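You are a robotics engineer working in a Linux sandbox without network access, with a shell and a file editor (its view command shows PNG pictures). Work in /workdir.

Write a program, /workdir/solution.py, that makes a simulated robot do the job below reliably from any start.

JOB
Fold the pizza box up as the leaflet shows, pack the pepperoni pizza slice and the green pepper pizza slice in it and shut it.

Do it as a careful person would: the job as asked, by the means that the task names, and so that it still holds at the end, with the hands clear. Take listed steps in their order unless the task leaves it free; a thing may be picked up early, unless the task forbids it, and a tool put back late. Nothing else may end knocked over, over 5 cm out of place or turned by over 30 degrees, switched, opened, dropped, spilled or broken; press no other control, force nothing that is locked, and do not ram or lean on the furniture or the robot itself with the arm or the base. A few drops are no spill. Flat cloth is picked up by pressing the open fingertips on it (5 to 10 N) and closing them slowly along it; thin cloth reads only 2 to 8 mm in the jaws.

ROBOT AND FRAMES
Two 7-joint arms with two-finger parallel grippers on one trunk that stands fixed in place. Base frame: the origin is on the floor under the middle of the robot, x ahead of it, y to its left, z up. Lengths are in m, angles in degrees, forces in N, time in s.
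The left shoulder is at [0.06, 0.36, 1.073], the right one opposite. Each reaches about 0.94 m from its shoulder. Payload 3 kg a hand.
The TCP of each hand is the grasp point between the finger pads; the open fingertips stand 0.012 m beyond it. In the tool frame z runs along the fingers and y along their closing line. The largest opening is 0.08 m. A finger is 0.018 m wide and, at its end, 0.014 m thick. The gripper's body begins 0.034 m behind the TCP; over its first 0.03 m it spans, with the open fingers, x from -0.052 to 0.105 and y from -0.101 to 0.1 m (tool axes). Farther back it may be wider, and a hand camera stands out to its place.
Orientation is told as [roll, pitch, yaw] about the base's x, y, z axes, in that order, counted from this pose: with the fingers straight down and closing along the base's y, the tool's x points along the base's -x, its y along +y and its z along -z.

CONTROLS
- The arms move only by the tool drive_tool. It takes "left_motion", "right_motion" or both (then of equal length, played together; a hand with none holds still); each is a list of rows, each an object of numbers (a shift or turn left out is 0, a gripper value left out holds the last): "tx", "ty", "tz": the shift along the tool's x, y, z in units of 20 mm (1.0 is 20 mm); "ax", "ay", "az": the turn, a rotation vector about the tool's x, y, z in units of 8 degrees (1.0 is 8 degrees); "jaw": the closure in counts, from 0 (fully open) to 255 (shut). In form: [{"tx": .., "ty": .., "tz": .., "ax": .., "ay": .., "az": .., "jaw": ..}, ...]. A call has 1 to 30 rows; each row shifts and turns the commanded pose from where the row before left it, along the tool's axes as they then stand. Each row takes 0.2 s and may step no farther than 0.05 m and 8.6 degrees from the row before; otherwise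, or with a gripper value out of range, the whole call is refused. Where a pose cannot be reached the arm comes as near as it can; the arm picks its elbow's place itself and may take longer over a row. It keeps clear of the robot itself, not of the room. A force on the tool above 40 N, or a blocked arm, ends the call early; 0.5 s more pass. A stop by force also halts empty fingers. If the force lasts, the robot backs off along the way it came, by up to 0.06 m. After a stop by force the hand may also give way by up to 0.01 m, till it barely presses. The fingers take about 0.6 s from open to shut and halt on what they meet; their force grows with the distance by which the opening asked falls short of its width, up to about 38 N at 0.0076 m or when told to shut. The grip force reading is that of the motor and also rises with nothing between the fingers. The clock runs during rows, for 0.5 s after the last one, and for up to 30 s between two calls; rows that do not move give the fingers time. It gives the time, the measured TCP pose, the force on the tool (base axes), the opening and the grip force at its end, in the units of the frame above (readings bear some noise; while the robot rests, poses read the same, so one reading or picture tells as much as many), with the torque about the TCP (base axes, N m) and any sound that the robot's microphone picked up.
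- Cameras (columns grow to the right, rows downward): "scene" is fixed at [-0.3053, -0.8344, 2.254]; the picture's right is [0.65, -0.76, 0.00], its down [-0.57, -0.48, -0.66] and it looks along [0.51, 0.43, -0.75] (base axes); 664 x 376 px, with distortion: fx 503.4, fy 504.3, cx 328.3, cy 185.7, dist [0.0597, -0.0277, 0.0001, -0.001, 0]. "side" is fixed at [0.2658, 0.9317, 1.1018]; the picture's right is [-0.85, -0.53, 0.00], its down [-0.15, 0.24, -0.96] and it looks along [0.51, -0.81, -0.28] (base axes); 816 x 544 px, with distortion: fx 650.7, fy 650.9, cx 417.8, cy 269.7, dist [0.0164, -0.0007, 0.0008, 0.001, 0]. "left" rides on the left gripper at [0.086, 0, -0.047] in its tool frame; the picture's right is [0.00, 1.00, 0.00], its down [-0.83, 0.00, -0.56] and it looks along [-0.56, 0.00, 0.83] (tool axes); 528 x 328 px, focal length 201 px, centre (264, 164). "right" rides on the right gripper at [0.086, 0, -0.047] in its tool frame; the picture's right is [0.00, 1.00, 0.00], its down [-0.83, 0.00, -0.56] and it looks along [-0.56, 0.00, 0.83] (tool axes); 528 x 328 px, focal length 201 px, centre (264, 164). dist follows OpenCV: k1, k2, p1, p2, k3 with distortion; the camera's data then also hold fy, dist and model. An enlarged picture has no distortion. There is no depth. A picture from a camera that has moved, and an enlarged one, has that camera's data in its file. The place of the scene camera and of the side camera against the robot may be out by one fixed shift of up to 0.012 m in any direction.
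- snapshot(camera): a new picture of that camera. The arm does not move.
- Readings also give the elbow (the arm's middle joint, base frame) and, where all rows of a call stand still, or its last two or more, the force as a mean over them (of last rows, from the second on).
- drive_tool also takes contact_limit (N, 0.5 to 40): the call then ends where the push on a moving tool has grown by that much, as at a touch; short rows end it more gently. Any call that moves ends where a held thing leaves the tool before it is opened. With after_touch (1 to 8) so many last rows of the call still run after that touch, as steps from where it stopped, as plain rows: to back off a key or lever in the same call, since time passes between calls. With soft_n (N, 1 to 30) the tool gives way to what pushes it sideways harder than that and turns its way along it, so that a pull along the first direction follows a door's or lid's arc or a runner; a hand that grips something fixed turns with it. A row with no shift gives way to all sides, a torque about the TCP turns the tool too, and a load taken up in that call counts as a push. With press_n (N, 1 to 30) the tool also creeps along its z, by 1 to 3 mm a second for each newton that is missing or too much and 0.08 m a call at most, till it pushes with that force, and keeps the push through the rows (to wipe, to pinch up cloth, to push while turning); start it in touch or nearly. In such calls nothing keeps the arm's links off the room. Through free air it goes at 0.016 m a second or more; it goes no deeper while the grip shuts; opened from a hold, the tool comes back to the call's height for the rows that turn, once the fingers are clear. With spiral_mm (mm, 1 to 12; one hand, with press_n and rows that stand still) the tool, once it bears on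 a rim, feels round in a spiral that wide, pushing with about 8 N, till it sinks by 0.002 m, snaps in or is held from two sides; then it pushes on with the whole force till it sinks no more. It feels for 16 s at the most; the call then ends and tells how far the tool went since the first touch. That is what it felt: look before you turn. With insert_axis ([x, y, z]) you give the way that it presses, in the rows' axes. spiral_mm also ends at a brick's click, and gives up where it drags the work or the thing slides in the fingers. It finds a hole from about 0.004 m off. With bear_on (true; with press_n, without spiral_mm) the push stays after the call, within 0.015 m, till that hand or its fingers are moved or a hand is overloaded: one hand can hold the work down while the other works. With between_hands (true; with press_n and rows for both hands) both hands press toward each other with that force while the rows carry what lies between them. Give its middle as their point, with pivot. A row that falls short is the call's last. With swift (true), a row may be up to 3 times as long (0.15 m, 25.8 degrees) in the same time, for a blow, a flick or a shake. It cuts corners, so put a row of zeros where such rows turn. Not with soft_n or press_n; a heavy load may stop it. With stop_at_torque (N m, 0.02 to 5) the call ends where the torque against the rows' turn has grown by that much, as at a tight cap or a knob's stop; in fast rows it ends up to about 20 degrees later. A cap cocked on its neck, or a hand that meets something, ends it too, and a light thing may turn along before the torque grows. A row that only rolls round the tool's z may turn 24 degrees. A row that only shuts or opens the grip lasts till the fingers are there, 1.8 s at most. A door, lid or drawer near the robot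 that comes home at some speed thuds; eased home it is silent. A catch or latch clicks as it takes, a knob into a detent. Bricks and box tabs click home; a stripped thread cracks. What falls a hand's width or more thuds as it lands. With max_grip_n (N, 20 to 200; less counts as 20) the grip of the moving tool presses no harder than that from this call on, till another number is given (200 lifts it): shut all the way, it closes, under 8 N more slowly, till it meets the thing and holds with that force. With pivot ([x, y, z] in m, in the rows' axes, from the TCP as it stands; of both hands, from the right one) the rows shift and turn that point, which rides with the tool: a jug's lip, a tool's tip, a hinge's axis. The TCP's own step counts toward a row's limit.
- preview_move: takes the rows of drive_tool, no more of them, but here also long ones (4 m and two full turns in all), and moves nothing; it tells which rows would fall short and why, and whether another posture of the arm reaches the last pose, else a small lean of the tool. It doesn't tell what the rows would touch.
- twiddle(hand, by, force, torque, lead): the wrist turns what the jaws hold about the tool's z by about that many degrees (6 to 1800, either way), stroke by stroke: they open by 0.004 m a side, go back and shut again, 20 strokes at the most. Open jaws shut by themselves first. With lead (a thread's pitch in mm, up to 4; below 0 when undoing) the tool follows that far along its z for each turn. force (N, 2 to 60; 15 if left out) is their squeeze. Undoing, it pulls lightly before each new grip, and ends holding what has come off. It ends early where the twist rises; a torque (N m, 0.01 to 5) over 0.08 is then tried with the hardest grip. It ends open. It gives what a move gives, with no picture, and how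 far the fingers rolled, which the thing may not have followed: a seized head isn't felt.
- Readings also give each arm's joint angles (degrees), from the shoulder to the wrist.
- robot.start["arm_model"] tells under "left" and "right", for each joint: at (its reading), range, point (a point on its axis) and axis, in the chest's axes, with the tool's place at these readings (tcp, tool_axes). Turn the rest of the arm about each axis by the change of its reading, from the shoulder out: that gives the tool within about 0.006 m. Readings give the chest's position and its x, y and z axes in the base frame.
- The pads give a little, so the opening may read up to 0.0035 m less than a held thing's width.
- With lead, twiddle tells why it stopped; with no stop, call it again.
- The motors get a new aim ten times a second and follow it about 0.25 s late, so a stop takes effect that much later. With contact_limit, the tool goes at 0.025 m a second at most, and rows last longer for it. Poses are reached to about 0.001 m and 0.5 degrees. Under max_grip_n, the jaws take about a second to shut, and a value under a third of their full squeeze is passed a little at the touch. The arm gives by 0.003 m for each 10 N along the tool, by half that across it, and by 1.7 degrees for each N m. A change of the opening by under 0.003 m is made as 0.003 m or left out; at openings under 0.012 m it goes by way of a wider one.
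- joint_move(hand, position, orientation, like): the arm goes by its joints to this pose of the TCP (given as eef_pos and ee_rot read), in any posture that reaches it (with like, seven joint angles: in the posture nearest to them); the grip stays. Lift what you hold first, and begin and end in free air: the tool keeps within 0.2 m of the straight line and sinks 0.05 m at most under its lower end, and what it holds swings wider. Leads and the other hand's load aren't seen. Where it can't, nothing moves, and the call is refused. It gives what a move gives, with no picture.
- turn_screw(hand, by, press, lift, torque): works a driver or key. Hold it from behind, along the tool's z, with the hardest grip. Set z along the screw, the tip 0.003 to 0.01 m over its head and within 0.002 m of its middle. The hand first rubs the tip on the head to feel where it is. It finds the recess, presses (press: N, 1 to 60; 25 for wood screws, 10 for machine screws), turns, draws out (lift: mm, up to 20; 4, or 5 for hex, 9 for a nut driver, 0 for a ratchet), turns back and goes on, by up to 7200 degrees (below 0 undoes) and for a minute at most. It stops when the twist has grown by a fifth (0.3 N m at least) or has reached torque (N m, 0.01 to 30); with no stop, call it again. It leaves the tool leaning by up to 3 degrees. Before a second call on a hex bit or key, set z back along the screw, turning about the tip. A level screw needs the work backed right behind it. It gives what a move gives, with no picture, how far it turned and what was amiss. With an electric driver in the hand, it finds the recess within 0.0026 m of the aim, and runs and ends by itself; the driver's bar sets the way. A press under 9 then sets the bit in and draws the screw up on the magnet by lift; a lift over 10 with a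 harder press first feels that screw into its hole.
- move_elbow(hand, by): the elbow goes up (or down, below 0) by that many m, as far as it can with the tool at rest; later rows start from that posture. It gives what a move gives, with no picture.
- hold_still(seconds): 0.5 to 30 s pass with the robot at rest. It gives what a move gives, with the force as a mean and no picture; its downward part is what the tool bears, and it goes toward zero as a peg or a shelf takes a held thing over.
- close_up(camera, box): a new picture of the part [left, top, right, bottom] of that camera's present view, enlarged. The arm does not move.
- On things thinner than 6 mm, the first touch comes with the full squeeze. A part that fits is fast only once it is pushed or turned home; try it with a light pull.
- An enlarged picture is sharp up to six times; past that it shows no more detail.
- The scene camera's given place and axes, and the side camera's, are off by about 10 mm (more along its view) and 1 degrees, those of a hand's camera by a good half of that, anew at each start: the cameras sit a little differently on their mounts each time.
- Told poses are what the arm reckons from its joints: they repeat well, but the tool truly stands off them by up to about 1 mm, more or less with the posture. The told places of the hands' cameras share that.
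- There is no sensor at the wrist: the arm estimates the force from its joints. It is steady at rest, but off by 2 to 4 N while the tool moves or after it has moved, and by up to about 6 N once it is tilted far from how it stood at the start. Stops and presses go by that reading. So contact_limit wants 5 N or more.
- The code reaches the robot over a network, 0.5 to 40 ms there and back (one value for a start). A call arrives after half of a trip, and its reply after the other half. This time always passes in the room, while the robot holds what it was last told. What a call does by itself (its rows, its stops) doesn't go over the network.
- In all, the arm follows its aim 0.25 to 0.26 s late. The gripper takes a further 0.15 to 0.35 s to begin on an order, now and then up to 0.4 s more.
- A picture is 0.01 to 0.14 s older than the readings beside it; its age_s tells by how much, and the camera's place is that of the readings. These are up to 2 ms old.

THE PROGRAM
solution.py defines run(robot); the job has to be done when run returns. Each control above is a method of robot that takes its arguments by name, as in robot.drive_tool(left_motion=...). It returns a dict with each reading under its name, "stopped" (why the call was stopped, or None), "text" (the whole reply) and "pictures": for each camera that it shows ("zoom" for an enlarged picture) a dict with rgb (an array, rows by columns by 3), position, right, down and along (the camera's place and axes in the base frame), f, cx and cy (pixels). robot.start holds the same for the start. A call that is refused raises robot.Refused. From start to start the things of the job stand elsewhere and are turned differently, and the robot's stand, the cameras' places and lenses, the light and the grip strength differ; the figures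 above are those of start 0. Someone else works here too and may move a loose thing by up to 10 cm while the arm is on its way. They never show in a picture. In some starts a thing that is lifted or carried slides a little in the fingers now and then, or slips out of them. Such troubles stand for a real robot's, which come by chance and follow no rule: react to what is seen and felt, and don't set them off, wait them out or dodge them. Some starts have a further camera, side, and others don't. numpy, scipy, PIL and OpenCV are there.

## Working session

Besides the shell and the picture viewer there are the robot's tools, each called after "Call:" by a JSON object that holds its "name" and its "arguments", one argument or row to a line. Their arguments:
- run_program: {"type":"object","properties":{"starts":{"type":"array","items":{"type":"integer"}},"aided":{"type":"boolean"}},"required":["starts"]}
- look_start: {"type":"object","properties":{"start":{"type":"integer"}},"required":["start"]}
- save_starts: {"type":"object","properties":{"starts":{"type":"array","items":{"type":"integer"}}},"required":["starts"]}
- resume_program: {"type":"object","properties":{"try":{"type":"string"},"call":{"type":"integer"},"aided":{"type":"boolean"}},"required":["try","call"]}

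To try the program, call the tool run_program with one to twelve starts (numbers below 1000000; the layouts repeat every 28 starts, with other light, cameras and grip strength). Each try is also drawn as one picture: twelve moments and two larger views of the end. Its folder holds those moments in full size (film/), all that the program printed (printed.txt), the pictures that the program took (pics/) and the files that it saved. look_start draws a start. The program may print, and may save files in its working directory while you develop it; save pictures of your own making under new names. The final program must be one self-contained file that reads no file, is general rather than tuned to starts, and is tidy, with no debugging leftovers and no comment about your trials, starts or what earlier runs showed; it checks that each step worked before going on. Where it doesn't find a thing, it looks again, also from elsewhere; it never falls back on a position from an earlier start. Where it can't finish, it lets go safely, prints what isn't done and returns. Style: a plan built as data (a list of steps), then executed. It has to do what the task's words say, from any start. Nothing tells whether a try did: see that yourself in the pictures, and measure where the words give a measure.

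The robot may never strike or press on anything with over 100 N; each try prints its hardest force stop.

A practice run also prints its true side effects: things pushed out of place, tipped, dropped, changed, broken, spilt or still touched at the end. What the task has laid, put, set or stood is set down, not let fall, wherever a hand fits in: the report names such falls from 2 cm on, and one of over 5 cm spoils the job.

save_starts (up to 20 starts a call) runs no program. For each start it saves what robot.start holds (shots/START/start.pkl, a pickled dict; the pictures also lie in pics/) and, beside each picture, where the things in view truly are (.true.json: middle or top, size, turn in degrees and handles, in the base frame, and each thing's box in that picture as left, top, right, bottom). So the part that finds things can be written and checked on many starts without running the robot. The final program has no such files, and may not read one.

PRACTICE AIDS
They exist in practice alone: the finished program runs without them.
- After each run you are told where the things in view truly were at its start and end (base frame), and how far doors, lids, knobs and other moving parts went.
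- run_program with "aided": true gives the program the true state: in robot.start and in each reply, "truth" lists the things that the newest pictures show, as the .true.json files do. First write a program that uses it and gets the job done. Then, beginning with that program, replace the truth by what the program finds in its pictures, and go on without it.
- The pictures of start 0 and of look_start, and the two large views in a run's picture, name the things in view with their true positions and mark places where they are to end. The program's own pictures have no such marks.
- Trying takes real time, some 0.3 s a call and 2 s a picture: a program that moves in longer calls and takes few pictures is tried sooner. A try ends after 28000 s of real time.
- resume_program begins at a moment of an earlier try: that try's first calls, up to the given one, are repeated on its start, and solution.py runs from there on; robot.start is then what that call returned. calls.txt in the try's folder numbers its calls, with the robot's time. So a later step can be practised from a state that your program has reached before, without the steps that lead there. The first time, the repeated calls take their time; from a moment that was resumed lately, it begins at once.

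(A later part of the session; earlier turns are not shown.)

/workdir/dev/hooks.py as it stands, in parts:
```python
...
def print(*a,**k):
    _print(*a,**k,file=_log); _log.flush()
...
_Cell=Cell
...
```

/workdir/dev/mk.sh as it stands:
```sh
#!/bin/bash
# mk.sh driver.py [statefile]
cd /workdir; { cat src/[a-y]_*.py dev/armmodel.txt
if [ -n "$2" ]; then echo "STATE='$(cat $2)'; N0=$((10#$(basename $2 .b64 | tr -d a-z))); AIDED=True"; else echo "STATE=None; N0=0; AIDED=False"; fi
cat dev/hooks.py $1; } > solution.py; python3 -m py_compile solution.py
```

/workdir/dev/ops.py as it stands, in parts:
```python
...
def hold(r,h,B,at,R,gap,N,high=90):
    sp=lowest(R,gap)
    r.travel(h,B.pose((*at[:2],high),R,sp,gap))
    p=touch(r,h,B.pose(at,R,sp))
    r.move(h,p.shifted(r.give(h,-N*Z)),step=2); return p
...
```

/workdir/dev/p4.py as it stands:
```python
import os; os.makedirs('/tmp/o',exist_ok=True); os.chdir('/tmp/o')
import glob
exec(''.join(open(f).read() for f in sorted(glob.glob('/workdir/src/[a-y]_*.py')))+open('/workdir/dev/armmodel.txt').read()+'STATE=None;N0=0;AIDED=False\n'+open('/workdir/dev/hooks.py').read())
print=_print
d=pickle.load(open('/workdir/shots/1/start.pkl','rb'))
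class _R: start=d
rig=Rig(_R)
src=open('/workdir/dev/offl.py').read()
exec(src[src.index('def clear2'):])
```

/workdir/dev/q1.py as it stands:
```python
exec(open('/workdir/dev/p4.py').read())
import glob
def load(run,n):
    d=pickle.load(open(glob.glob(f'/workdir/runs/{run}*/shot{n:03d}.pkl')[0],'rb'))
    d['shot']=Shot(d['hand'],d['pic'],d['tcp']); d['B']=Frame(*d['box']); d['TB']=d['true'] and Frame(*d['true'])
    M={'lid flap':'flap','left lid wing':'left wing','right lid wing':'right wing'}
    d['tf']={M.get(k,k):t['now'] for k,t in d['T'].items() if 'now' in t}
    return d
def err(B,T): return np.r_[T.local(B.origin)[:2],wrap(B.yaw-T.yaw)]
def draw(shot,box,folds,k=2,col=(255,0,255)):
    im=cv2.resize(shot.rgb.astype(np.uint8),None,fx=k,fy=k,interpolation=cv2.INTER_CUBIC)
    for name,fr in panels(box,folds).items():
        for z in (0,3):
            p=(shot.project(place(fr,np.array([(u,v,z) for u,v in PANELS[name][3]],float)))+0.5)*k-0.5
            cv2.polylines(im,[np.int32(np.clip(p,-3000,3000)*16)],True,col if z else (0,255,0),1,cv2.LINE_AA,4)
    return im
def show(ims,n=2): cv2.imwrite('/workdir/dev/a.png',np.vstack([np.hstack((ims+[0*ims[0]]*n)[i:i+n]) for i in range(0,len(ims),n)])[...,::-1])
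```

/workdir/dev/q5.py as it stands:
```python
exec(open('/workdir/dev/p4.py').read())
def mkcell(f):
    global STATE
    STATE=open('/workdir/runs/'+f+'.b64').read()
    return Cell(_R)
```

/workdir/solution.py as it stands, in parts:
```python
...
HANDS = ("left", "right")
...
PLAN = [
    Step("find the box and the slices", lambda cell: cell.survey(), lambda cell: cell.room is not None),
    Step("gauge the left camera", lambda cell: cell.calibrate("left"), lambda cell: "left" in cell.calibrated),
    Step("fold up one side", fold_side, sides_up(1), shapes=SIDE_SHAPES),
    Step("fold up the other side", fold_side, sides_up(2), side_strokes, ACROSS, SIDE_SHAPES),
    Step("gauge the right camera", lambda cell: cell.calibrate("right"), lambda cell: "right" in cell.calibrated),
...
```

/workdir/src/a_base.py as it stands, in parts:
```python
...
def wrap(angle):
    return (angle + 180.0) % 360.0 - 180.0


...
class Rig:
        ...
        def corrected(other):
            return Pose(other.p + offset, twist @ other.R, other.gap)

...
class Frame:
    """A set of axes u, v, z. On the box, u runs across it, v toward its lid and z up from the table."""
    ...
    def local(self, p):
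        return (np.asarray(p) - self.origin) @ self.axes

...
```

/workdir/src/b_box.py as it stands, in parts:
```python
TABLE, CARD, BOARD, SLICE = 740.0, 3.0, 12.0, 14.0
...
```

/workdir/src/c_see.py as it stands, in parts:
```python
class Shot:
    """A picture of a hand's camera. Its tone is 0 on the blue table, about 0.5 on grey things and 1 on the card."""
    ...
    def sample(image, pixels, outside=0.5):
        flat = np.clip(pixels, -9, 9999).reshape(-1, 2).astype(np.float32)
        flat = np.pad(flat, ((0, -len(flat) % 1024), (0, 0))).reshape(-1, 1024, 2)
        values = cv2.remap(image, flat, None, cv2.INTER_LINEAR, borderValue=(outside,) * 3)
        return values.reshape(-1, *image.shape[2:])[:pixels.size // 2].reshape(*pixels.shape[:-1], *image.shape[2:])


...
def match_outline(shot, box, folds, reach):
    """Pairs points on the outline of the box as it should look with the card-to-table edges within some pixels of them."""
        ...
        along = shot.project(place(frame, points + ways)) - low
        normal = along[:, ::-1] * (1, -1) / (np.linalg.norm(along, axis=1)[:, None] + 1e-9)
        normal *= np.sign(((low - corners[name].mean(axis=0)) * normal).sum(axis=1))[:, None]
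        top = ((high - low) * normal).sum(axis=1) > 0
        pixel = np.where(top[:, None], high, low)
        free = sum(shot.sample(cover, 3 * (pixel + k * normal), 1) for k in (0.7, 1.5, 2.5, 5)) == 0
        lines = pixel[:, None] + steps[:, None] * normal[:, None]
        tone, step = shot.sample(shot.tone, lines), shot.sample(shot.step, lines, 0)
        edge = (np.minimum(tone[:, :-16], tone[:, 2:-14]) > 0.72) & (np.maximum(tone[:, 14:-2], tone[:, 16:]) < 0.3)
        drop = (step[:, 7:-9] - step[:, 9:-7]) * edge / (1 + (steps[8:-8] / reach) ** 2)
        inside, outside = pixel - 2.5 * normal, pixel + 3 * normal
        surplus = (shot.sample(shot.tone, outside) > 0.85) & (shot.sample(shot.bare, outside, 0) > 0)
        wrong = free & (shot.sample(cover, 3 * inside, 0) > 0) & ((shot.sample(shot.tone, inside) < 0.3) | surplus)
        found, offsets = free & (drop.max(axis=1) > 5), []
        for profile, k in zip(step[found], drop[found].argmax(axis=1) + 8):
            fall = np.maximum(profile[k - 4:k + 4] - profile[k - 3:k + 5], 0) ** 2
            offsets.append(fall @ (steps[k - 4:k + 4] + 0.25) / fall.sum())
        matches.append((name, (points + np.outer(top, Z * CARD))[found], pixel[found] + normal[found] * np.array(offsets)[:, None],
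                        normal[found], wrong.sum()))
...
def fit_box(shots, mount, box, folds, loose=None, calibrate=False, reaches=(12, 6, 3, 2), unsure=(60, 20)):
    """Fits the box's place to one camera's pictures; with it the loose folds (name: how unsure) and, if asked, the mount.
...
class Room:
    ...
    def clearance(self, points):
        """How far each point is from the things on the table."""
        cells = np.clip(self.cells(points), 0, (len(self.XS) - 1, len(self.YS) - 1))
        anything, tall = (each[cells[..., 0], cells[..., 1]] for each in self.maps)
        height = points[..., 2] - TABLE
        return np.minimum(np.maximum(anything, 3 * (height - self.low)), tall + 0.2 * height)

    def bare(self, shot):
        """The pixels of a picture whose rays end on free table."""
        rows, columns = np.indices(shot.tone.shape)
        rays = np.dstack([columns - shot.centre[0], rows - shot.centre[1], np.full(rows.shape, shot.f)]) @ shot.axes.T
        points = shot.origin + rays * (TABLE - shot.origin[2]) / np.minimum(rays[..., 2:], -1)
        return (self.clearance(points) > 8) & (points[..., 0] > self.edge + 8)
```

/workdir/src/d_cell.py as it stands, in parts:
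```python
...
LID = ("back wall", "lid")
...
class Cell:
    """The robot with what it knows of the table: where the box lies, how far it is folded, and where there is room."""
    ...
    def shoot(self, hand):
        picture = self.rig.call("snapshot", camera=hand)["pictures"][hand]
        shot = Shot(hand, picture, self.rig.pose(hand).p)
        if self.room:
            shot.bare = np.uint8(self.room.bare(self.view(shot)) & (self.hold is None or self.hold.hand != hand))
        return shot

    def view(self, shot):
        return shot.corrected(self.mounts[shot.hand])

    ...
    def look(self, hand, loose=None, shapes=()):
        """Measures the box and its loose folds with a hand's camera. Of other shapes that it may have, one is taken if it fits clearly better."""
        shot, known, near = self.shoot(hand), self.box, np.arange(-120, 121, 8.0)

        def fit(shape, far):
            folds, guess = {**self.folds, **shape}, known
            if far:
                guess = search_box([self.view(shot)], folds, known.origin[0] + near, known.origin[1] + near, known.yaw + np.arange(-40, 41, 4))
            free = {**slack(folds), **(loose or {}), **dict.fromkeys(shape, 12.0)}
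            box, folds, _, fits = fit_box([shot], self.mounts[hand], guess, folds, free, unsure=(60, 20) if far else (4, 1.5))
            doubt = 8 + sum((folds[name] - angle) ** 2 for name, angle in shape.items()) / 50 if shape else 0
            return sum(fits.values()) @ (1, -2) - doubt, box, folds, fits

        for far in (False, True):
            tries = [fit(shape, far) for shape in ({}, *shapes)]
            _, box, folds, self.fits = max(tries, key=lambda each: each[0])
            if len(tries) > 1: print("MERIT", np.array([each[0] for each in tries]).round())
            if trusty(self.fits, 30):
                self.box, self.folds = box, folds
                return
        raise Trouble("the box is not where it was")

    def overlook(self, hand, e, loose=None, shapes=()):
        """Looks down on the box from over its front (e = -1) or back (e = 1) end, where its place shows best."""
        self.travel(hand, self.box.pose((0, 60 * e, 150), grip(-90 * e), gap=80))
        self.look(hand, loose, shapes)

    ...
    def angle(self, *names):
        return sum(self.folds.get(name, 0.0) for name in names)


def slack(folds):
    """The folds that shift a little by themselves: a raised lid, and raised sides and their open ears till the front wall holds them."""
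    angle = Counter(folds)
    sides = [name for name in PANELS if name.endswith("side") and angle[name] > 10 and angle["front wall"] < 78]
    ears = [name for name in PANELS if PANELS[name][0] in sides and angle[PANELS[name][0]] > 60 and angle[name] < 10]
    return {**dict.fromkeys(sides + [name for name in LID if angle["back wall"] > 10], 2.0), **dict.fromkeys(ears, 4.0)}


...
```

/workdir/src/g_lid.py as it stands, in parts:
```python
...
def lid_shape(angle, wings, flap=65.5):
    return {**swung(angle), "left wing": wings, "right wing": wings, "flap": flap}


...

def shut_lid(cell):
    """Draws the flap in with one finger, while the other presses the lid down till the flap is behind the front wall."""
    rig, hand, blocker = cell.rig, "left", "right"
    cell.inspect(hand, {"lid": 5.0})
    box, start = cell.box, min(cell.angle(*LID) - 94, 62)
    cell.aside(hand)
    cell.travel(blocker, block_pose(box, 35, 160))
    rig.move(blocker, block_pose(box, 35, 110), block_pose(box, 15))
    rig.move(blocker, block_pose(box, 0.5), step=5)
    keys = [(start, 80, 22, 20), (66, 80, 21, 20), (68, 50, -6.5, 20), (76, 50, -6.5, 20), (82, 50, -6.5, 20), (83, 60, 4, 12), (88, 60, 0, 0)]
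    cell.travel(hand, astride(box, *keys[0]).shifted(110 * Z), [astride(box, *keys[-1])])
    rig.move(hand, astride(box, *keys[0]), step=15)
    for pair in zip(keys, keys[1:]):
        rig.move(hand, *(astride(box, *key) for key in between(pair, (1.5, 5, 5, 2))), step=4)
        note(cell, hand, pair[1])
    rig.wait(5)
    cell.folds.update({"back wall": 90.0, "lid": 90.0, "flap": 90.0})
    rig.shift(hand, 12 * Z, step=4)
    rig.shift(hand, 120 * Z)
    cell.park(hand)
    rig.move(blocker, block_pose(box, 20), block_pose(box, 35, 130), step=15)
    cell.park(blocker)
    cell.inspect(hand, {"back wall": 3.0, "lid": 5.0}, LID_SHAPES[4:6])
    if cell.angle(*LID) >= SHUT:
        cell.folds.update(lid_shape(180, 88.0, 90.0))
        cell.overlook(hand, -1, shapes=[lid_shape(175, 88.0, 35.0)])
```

```bash
cd /workdir && cat > dev/q3.py <<'E'
exec(open('/workdir/dev/q5.py').read())
exec(open('/workdir/dev/q1.py').read().split('\n',1)[1])
ims=[]
for run,n,st,loose in (('095_start12',519,492,{}),('095_start9',505,503,{'lid':5.0})):
    c=mkcell('%s/state%03d'%(run,st))
    d=load(run,n); v=d['shot'].corrected(d['mount']); d['shot'].bare=np.uint8(c.room.bare(v))
    b,f,_,fits=fit_box([d['shot']],d['mount'],d['B'],d['folds'],{**slack(d['folds']),**loose},unsure=(4,1.5))
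    print(err(b,d['TB']),{k:tuple(map(int,x)) for k,x in fits.items() if x.any()})
    ims.append(draw(v,b,f))
    t=np.dstack([np.clip(d['shot'].tone,0,1)*255]*3); t[...,2]*=d['shot'].bare
    ims.append(cv2.resize(t.astype(np.uint8),None,fx=2,fy=2))
show(ims)
E
python3 dev/q3.py
```

```text
[ 0.6 -0.6 -0.1] {'front wall': (40, 0), 'left side': (24, 0), 'right side': (23, 0)}
[-2.4  1.9  0. ] {'base': (10, 0), 'front wall': (13, 1), 'wall top': (5, 1), 'back wall': (33, 0), 'lid': (42, 1), 'flap': (0, 20), 'left back ear': (1, 0), 'left wing': (17, 0), 'right side': (27, 0), 'right wing': (0, 3)}
```

View /workdir/dev/a.png

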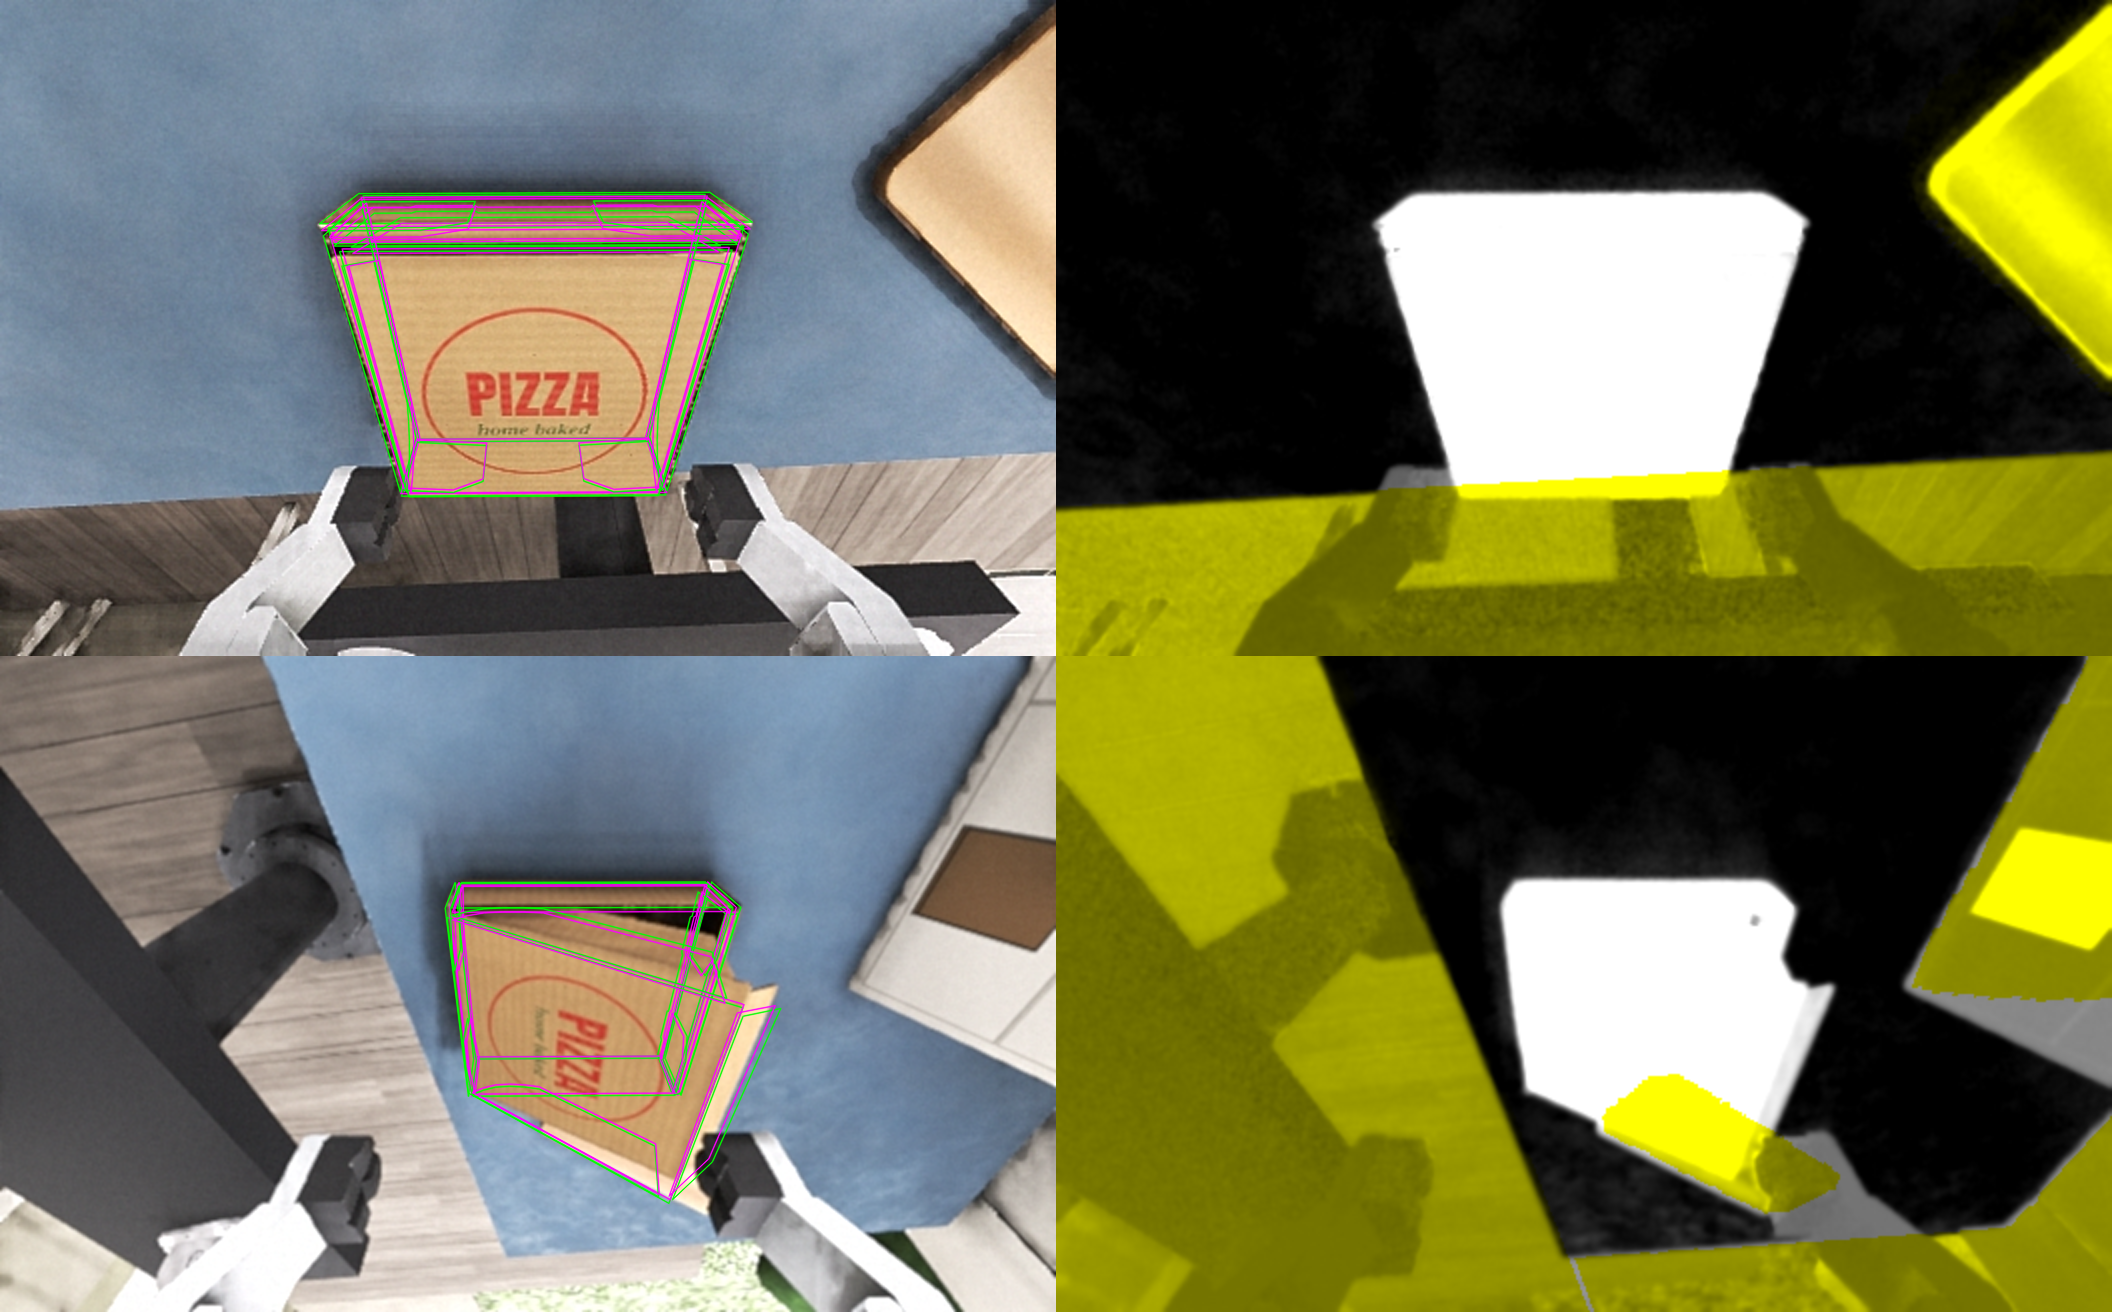

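```bash
cd /workdir && cat > dev/sub.py <<'E'
def sub(f,*pairs):
    s=open('/workdir/'+f).read()
    for a,b in pairs:
        assert s.count(a)==1,(f,a,s.count(a))
        s=s.replace(a,b)
    open('/workdir/'+f,'w').write(s)
E
python3 - <<'E'
exec(open('/workdir/dev/sub.py').read())
sub('src/d_cell.py',
('''np.uint8(self.room.bare(self.view(shot)) & (self.hold is None or self.hold.hand != hand))''','''np.uint8(self.room.bare(self.view(shot)))'''),
('''        def fit(shape, far):''','''        def fit(shape, far, reaches=(12, 6, 3, 2)):'''),
('''folds, free, unsure=(60, 20) if far else (4, 1.5))''','''folds, free, False, reaches, (60, 20) if far else (4, 1.5))'''),
('''            tries = [fit(shape, far) for shape in ({}, *shapes)]''','''            tries = [fit({}, far, (4, 3, 2))] + [fit(shape, far) for shape in ({}, *shapes)]'''),
('''            if len(tries) > 1: print("MERIT"''','''            if len(tries) > 2: print("MERIT"'''))
sub('src/g_lid.py',
('''        cell.overlook(hand, -1, shapes=[lid_shape(175, 88.0, 35.0)])''','''        check_flap(cell, hand)'''),
('''def shut_lid(cell):''','''def check_flap(cell, hand):
    """Seen from the front, a flap that has stayed outside makes the box seem nearer than it does from the side."""
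    box = cell.box
    cell.overlook(hand, -1)
    if box.local(cell.box.origin)[1] < -7:
        cell.box, cell.folds["flap"] = box, 45.0


def shut_lid(cell):'''))
E
cat > dev/q8.py <<'E'
# replay Cell.look offline on saved shots (default args), with the room's bare mask
exec(open('/workdir/dev/q5.py').read())
import sys
from multiprocessing import Pool
cv2.setNumThreads(1)
def one(f):
    run=f.split('/')[-2]; n=int(f[-7:-4])
    d=pickle.load(open(f,'rb'))
    if not d['true'] or not d['mount'].any(): return None
    TB=Frame(*d['true'])
    if np.linalg.norm((d['tcp']-TB.origin)[:2])>230: return None
    st=[s for s in sorted(glob.glob('/workdir/runs/%s/state*.b64'%run)) if int(s[-7:-4])<=n][-1]
    c=mkcell(st[14:-4])
    M={'lid flap':'flap','left lid wing':'left wing','right lid wing':'right wing'}
    tf={M.get(k,k):t['now'] for k,t in d['T'].items() if 'now' in t and t['n']==d['n']}
    folds={**d['folds'],**tf}
    rng=np.random.default_rng(n)
    c.box=Frame(TB.origin+[*rng.normal(0,float(sys.argv[2]),2),0],TB.yaw+rng.normal(0,.4))
    c.folds={k:v+(rng.normal(0,2) if k in slack(folds) else 0) for k,v in folds.items()}
    c.mounts[d['hand']]=d['mount']
    shot=Shot(d['hand'],d['pic'],d['tcp']); shot.bare=np.uint8(c.room.bare(c.view(shot))); c.shoot=lambda h:shot
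    ok=1
    try: _Cell.look(c,d['hand'],{'lid':5.0} if c.angle('lid')>30 else None)
    except Trouble: ok=0
    se=max([abs(c.folds[k]-folds[k]) for k in slack(folds) if 'side' in k] or [0])
    return run,n,d['hand'][0],TB.local(d['tcp']),err(c.box,TB),se,sum(c.fits.values()),ok,abs(c.angle(*LID)-sum(folds.get(k,0) for k in LID))
def err(B,T): return np.r_[T.local(B.origin)[:2],wrap(B.yaw-T.yaw)]
with Pool(2) as p: R=[r for r in p.map(one,sorted(glob.glob('/workdir/runs/%s*/shot*.pkl'%sys.argv[1]))) if r]
E=np.array([[*np.abs(r[4]),r[5],r[8]] for r in R])
np.set_printoptions(precision=2)
print(len(R),'mean',E.mean(0),'p90',np.percentile(E,90,axis=0),'max',E.max(0),'n>3',(E[:,:2].max(1)>3).sum(),'lost',sum(not r[7] for r in R))
np.set_printoptions(precision=1)
for r in R:
    if np.abs(r[4][:2]).max()>3.3 or r[6][0]<40 or r[6][1]>.08*r[6][0] or r[8]>6: print(r[0],r[1],r[2],r[3].round(),r[4],round(r[5]),r[6],round(r[8]))
E
time python3 dev/q8.py 095 3
```

```text
555 mean [0.72 0.79 0.11 0.55 0.74] p90 [1.39 1.48 0.22 1.65 2.57] max [3.75 4.6  0.8  5.7  6.31] n>3 5 lost 4
095_start14 456 r [  1.  10. 152.] [ 1.2 -0.9  0. ] 0 [164   0] 6
095_start17 373 r [ -0. -41. 161.] [ 0.8 -0.4  0.1] 0 [90  0] 6
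095_start22 460 r [-203.  -67.   96.] [ 2.5 -0.6 -0.1] 0 [ 2 11] 3
095_start8 376 r [  0. -39. 162.] [-0.2  0.3  0.1] 0 [86  0] 6
095_start9 442 r [-213.  -69.   96.] [ 0.9  3.6 -0.8] 0 [ 2 11] 0
095_start9 505 l [109.  42. 251.] [-3.1  0.7  0.1] 0 [141  20] 5
095_start9 525 l [109.  42. 252.] [0.5 4.6 0.1] 0 [134  21] 3
095_start9 535 l [109.  43. 252.] [-3.7  1.4 -0.1] 0 [134  22] 5
real	2m27.897s
user	4m28.632s
sys	0m2.876s
```

```bash
cd /workdir && python3 - <<'E'
exec(open('/workdir/dev/sub.py').read())
sub('src/c_see.py',
('''        """The pixels of a picture whose rays end on free table."""''','''        """The pixels of a picture whose rays pass the other things by and end on free table."""'''),
('''        points = shot.origin + rays * (TABLE - shot.origin[2]) / np.minimum(rays[..., 2:], -1)
        return (self.clearance(points) > 8) & (points[..., 0] > self.edge + 8)''',
'''        ends, passing = (shot.origin + rays * (z - shot.origin[2]) / np.minimum(rays[..., 2:], -1) for z in (TABLE, TABLE + BOARD + 4))
        return (self.clearance(ends) > 8) & (self.clearance(passing) > 8) & (ends[..., 0] > self.edge + 8)'''),
('''tone[:, 16:]) < 0.3)
''','''tone[:, 16:]) < 0.3)
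        edge &= shot.sample(shot.bare, lines[:, 8:-8], 0) > 0
'''))
E
time python3 dev/q8.py 095 3
```

```text
555 mean [0.72 0.79 0.11 0.56 0.75] p90 [1.38 1.48 0.22 1.69 2.81] max [3.75 4.6  0.8  5.7  6.31] n>3 4 lost 4
095_start14 456 r [  1.  10. 152.] [ 1.2 -0.9  0. ] 0 [164   0] 6
095_start17 373 r [ -0. -41. 161.] [ 0.8 -0.4  0.1] 0 [90  0] 6
095_start22 460 r [-203.  -67.   96.] [ 2.5 -0.6 -0.1] 0 [ 2 10] 3
095_start8 376 r [  0. -39. 162.] [-0.3  0.4  0.1] 0 [85  0] 6
095_start9 442 r [-213.  -69.   96.] [ 0.9  3.6 -0.8] 0 [ 2 11] 0
095_start9 505 l [109.  42. 251.] [-2.9  0.6  0.1] 0 [147  20] 5
095_start9 525 l [109.  42. 252.] [0.5 4.6 0.1] 0 [138  22] 3
095_start9 535 l [109.  43. 252.] [-3.7  1.4 -0.1] 0 [142  24] 5
real	2m36.414s
user	4m43.673s
sys	0m5.022s
```

```bash
cd /workdir && cat > dev/q3.py <<'E'
exec(open('/workdir/dev/q5.py').read())
exec(open('/workdir/dev/q1.py').read().split('\n',1)[1])
ims=[]
c=mkcell('095_start9/state503')
d=load('095_start9',505); v=d['shot'].corrected(d['mount']); d['shot'].bare=np.uint8(c.room.bare(v))
print(d['folds'],d['mount'])
for reaches in ((12,),(12,6,3,2),(4,3,2)):
    b,f,_,fits=fit_box([d['shot']],d['mount'],d['B'],d['folds'],{**slack(d['folds']),'lid':5.0},reaches=reaches,unsure=(4,1.5))
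    print(err(b,d['TB']),f['lid'],f['back wall'],{k:tuple(map(int,x)) for k,x in fits.items() if x.any()})
v=d['shot'].corrected(d['mount'])
for B,F in ((d['B'],d['folds']),(d['TB'],{**d['folds'],**d['tf']})):
    im=draw(v,B,F,5)
    for name,pts,pix,nrm,w in match_outline(v,B,F,12):
        for p in pix: cv2.circle(im,tuple(np.int32((p+.5)*5)),4,(255,0,0),-1)
    ims.append(im[500:1500,1050:2100])
show(ims)
E
python3 dev/q3.py
```

```text
{'left side': 90, 'left front ear': 90, 'left back ear': np.float64(85.56115397644986), 'right side': 90, 'right front ear': 90, 'right back ear': np.float64(85.68426960374953), 'front wall': np.float64(88.92541980093861), 'wall top': 80, 'inner wall': 100, 'back wall': np.float64(91.21630487349701), 'lid': np.float64(61.036442829987344), 'flap': 65.53999999999999, 'right wing': 88.0, 'left wing': 88.0} [-3.7 -3.5 -1.3 -0.   0.5  0.3]
[-1.   2.1 -0.5] 58.49881293609848 90.17395855328868 {'base': (11, 0), 'front wall': (13, 0), 'wall top': (5, 0), 'back wall': (26, 0), 'lid': (24, 0), 'left side': (1, 0), 'left back ear': (5, 0), 'left wing': (2, 0), 'right side': (27, 0), 'right back ear': (3, 0)}
[-2.4  1.9  0. ] 56.49083576571796 90.35673158919954 {'base': (11, 0), 'front wall': (13, 1), 'wall top': (5, 1), 'back wall': (33, 0), 'lid': (42, 1), 'flap': (0, 20), 'left back ear': (1, 0), 'left wing': (17, 0), 'right side': (27, 0), 'right wing': (0, 3)}
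[-1.2  2.5  0. ] 60.76002468258825 91.6915811140094 {'base': (14, 0), 'front wall': (13, 0), 'wall top': (5, 0), 'back wall': (33, 0), 'lid': (36, 1), 'flap': (23, 0), 'left side': (1, 0), 'left back ear': (6, 0), 'left wing': (10, 1), 'right side': (28, 0), 'right back ear': (5, 0), 'right wing': (3, 0)}
```

View /workdir/dev/a.png

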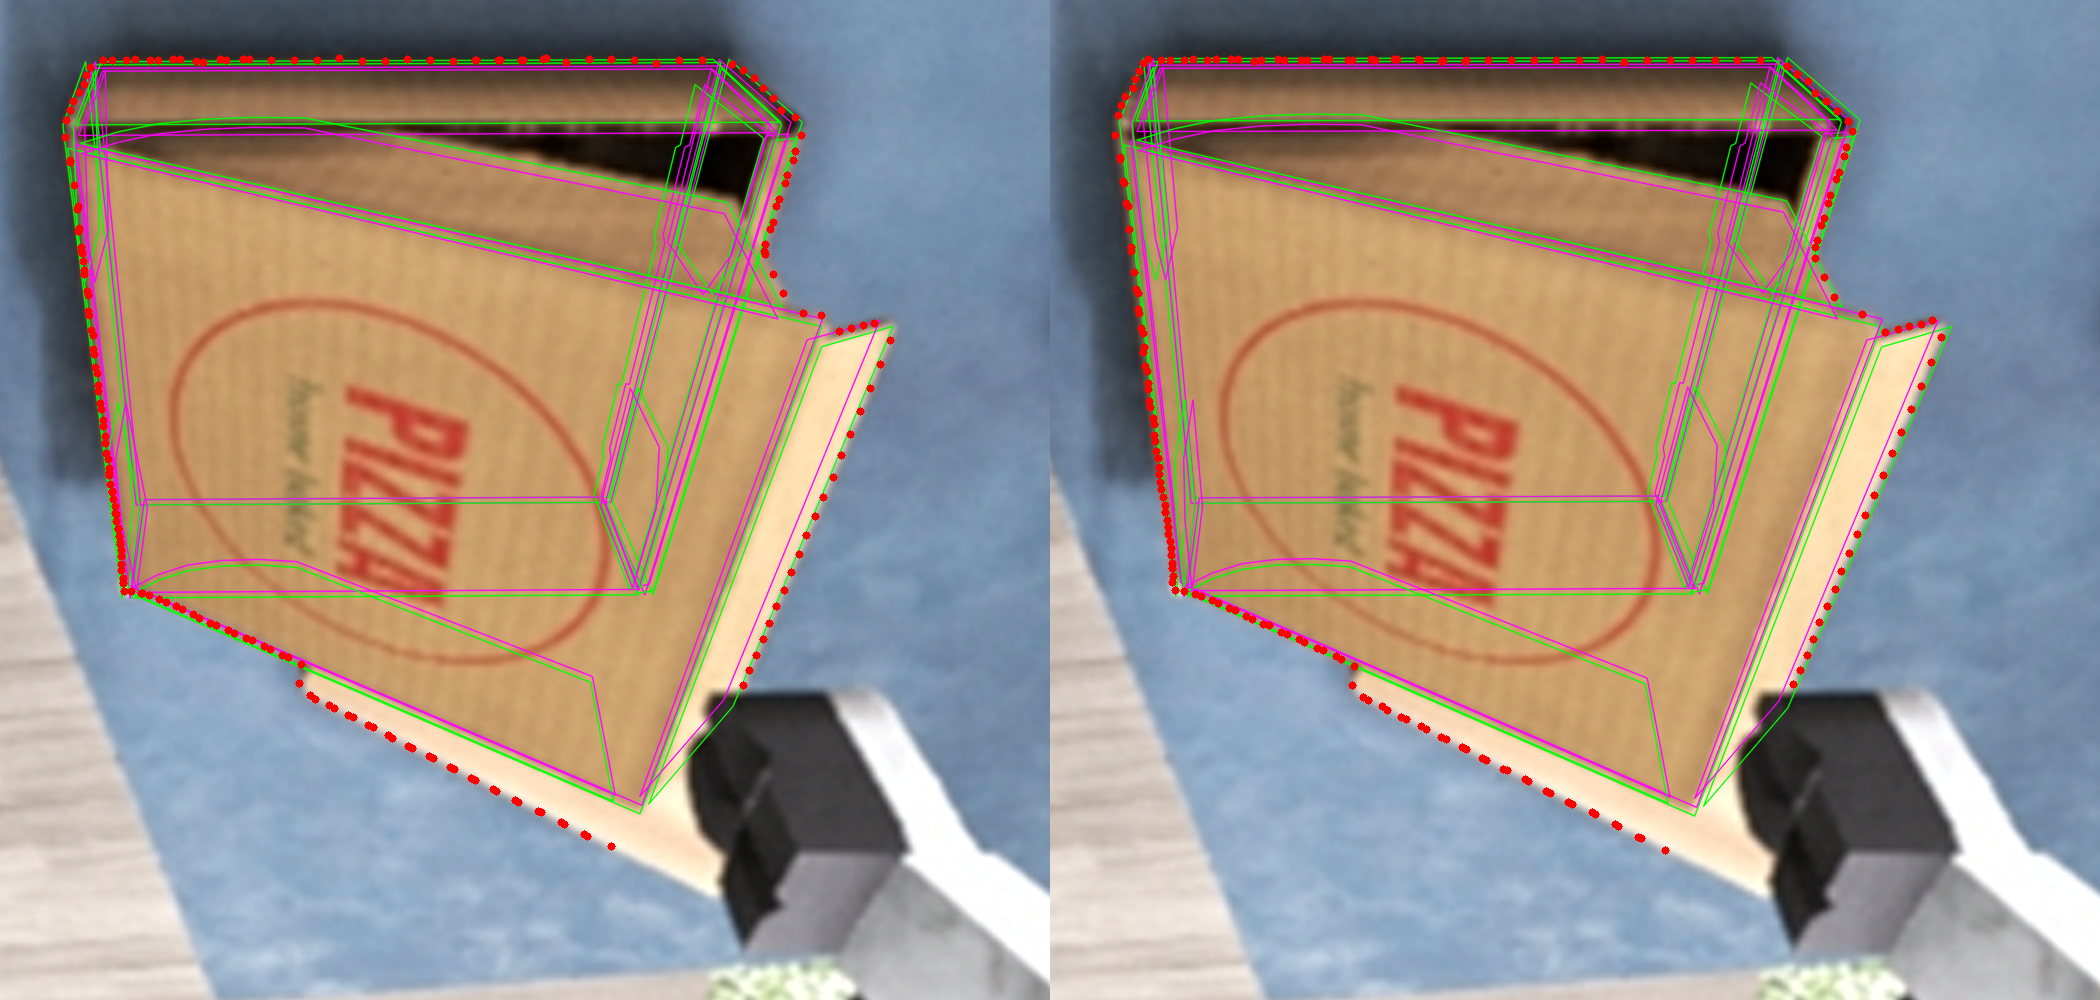

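```bash
cd /workdir && cat > dev/q3.py <<'E'
exec(open('/workdir/dev/q5.py').read())
exec(open('/workdir/dev/q1.py').read().split('\n',1)[1])
c=mkcell('095_start9/state503')
d=load('095_start9',505); v=d['shot'].corrected(d['mount']); bare=np.uint8(c.room.bare(v))
im=v.rgb.copy(); im[bare==0]*=(1,.6,.6)
print(c.room.low,c.room.edge, d['T'].get('serving board'))
m=c.room.maps[0]; t=np.dstack([m>8,m>0,c.room.maps[1]>0]).astype(np.uint8)*255
t=cv2.resize(t[40:204,90:270],(720,656),interpolation=cv2.INTER_NEAREST)
cv2.imwrite('/workdir/dev/a.png',np.hstack([cv2.resize(im.astype(np.uint8),None,fx=2,fy=2),t])[...,::-1])
E
python3 dev/q3.py
```

```text
12.0 435.0 {'name': 'serving board', 'centre': [0.678, -0.201, 0.746], 'size': [0.1, 0.33, 0.012], 'yaw': 43.0, 'tilt': 0, 'foot_top_z': [0.74, 0.752], 'n': 475}
```

View /workdir/dev/a.png

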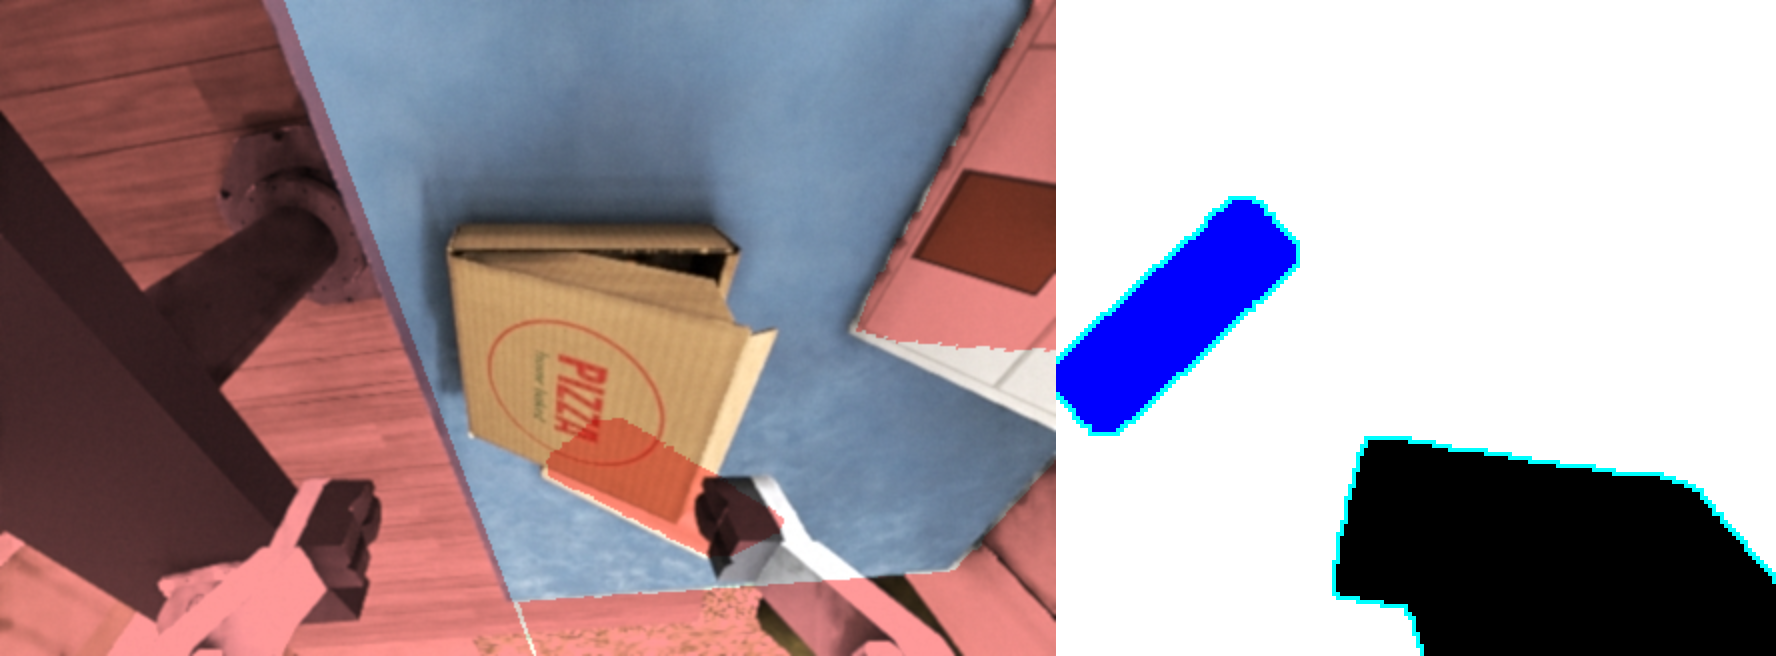

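```bash
cd /workdir && python3 - <<'E'
exec(open('/workdir/dev/sub.py').read())
sub('src/c_see.py',('(TABLE, TABLE + BOARD + 4))','(TABLE, TABLE + BOARD))'),
('(self.clearance(ends) > 8) & (self.clearance(passing) > 8)','(np.minimum(self.clearance(ends), self.clearance(passing)) > 14)'))
E
time python3 dev/q8.py 095 3
cat > dev/final.py <<'E'
"""Builds solution.py from src without the development lines."""
import ast,glob,re,sys
src=''.join(open(f).read() for f in sorted(glob.glob('/workdir/src/[a-y]_*.py')))
out=[l for l in src.split('\n') if not re.match(r'\s*(for hand in HANDS: )?(note|begin)\(',l) and not re.search(r'print\("[A-Z]{4,}"',l)]
text=open('/workdir/dev/head.txt').read()+'\n'.join(out)
ast.parse(text)
open(sys.argv[1] if len(sys.argv)>1 else '/workdir/solution.py','w').write(text)
print(len(text.split('\n')),'lines; longest',max(map(len,text.split('\n'))))
E
cat > dev/head.txt <<'E'
"""Folds a pizza box from its flat blank, packs two slices in it and shuts it.

The job is the list PLAN at the end of this file. Each step has a test of its being done, which rests on what the hands'
cameras see of the box's outline, on the jaws' opening and on the clicks of the tabs. A step that fails is tried again
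after a new look at the table. Between steps the box is slid to where the hands can reach what comes next.
"""
E
python3 dev/final.py /tmp/final.py; python3 -m pyflakes /tmp/final.py 2>&1 | head; grep -n "print(" /tmp/final.py
```

```text
555 mean [0.71 0.79 0.11 0.56 0.73] p90 [1.35 1.49 0.22 1.69 2.56] max [3.01 3.55 0.8  5.7  6.31] n>3 2 lost 2
095_start14 456 r [  1.  10. 152.] [ 1.2 -0.9  0. ] 0 [164   0] 6
095_start17 373 r [ -0. -41. 161.] [ 0.8 -0.4  0.1] 0 [90  0] 6
095_start22 460 r [-203.  -67.   96.] [ 2.5 -0.6 -0.1] 0 [ 2 10] 3
095_start8 376 r [  0. -39. 162.] [-0.3  0.4  0.1] 0 [85  0] 6
095_start9 442 r [-213.  -69.   96.] [ 0.9  3.6 -0.8] 0 [ 2 11] 0
1769 lines; longest 154
python3.13: No module named pyflakes
1736:                print("While backing off: %s." % trouble)
1759:            print("Could not %s: %s." % (step.words, trouble))
1768:    print("Not done: %s." % "; ".join(step.words for step in left) if left else "The box is folded, packed and shut.")
real	2m25.205s
user	4m28.086s
sys	0m3.959s
```

```bash
cd /workdir && dev/mk.sh dev/full.py
```

```text
(no output)
```

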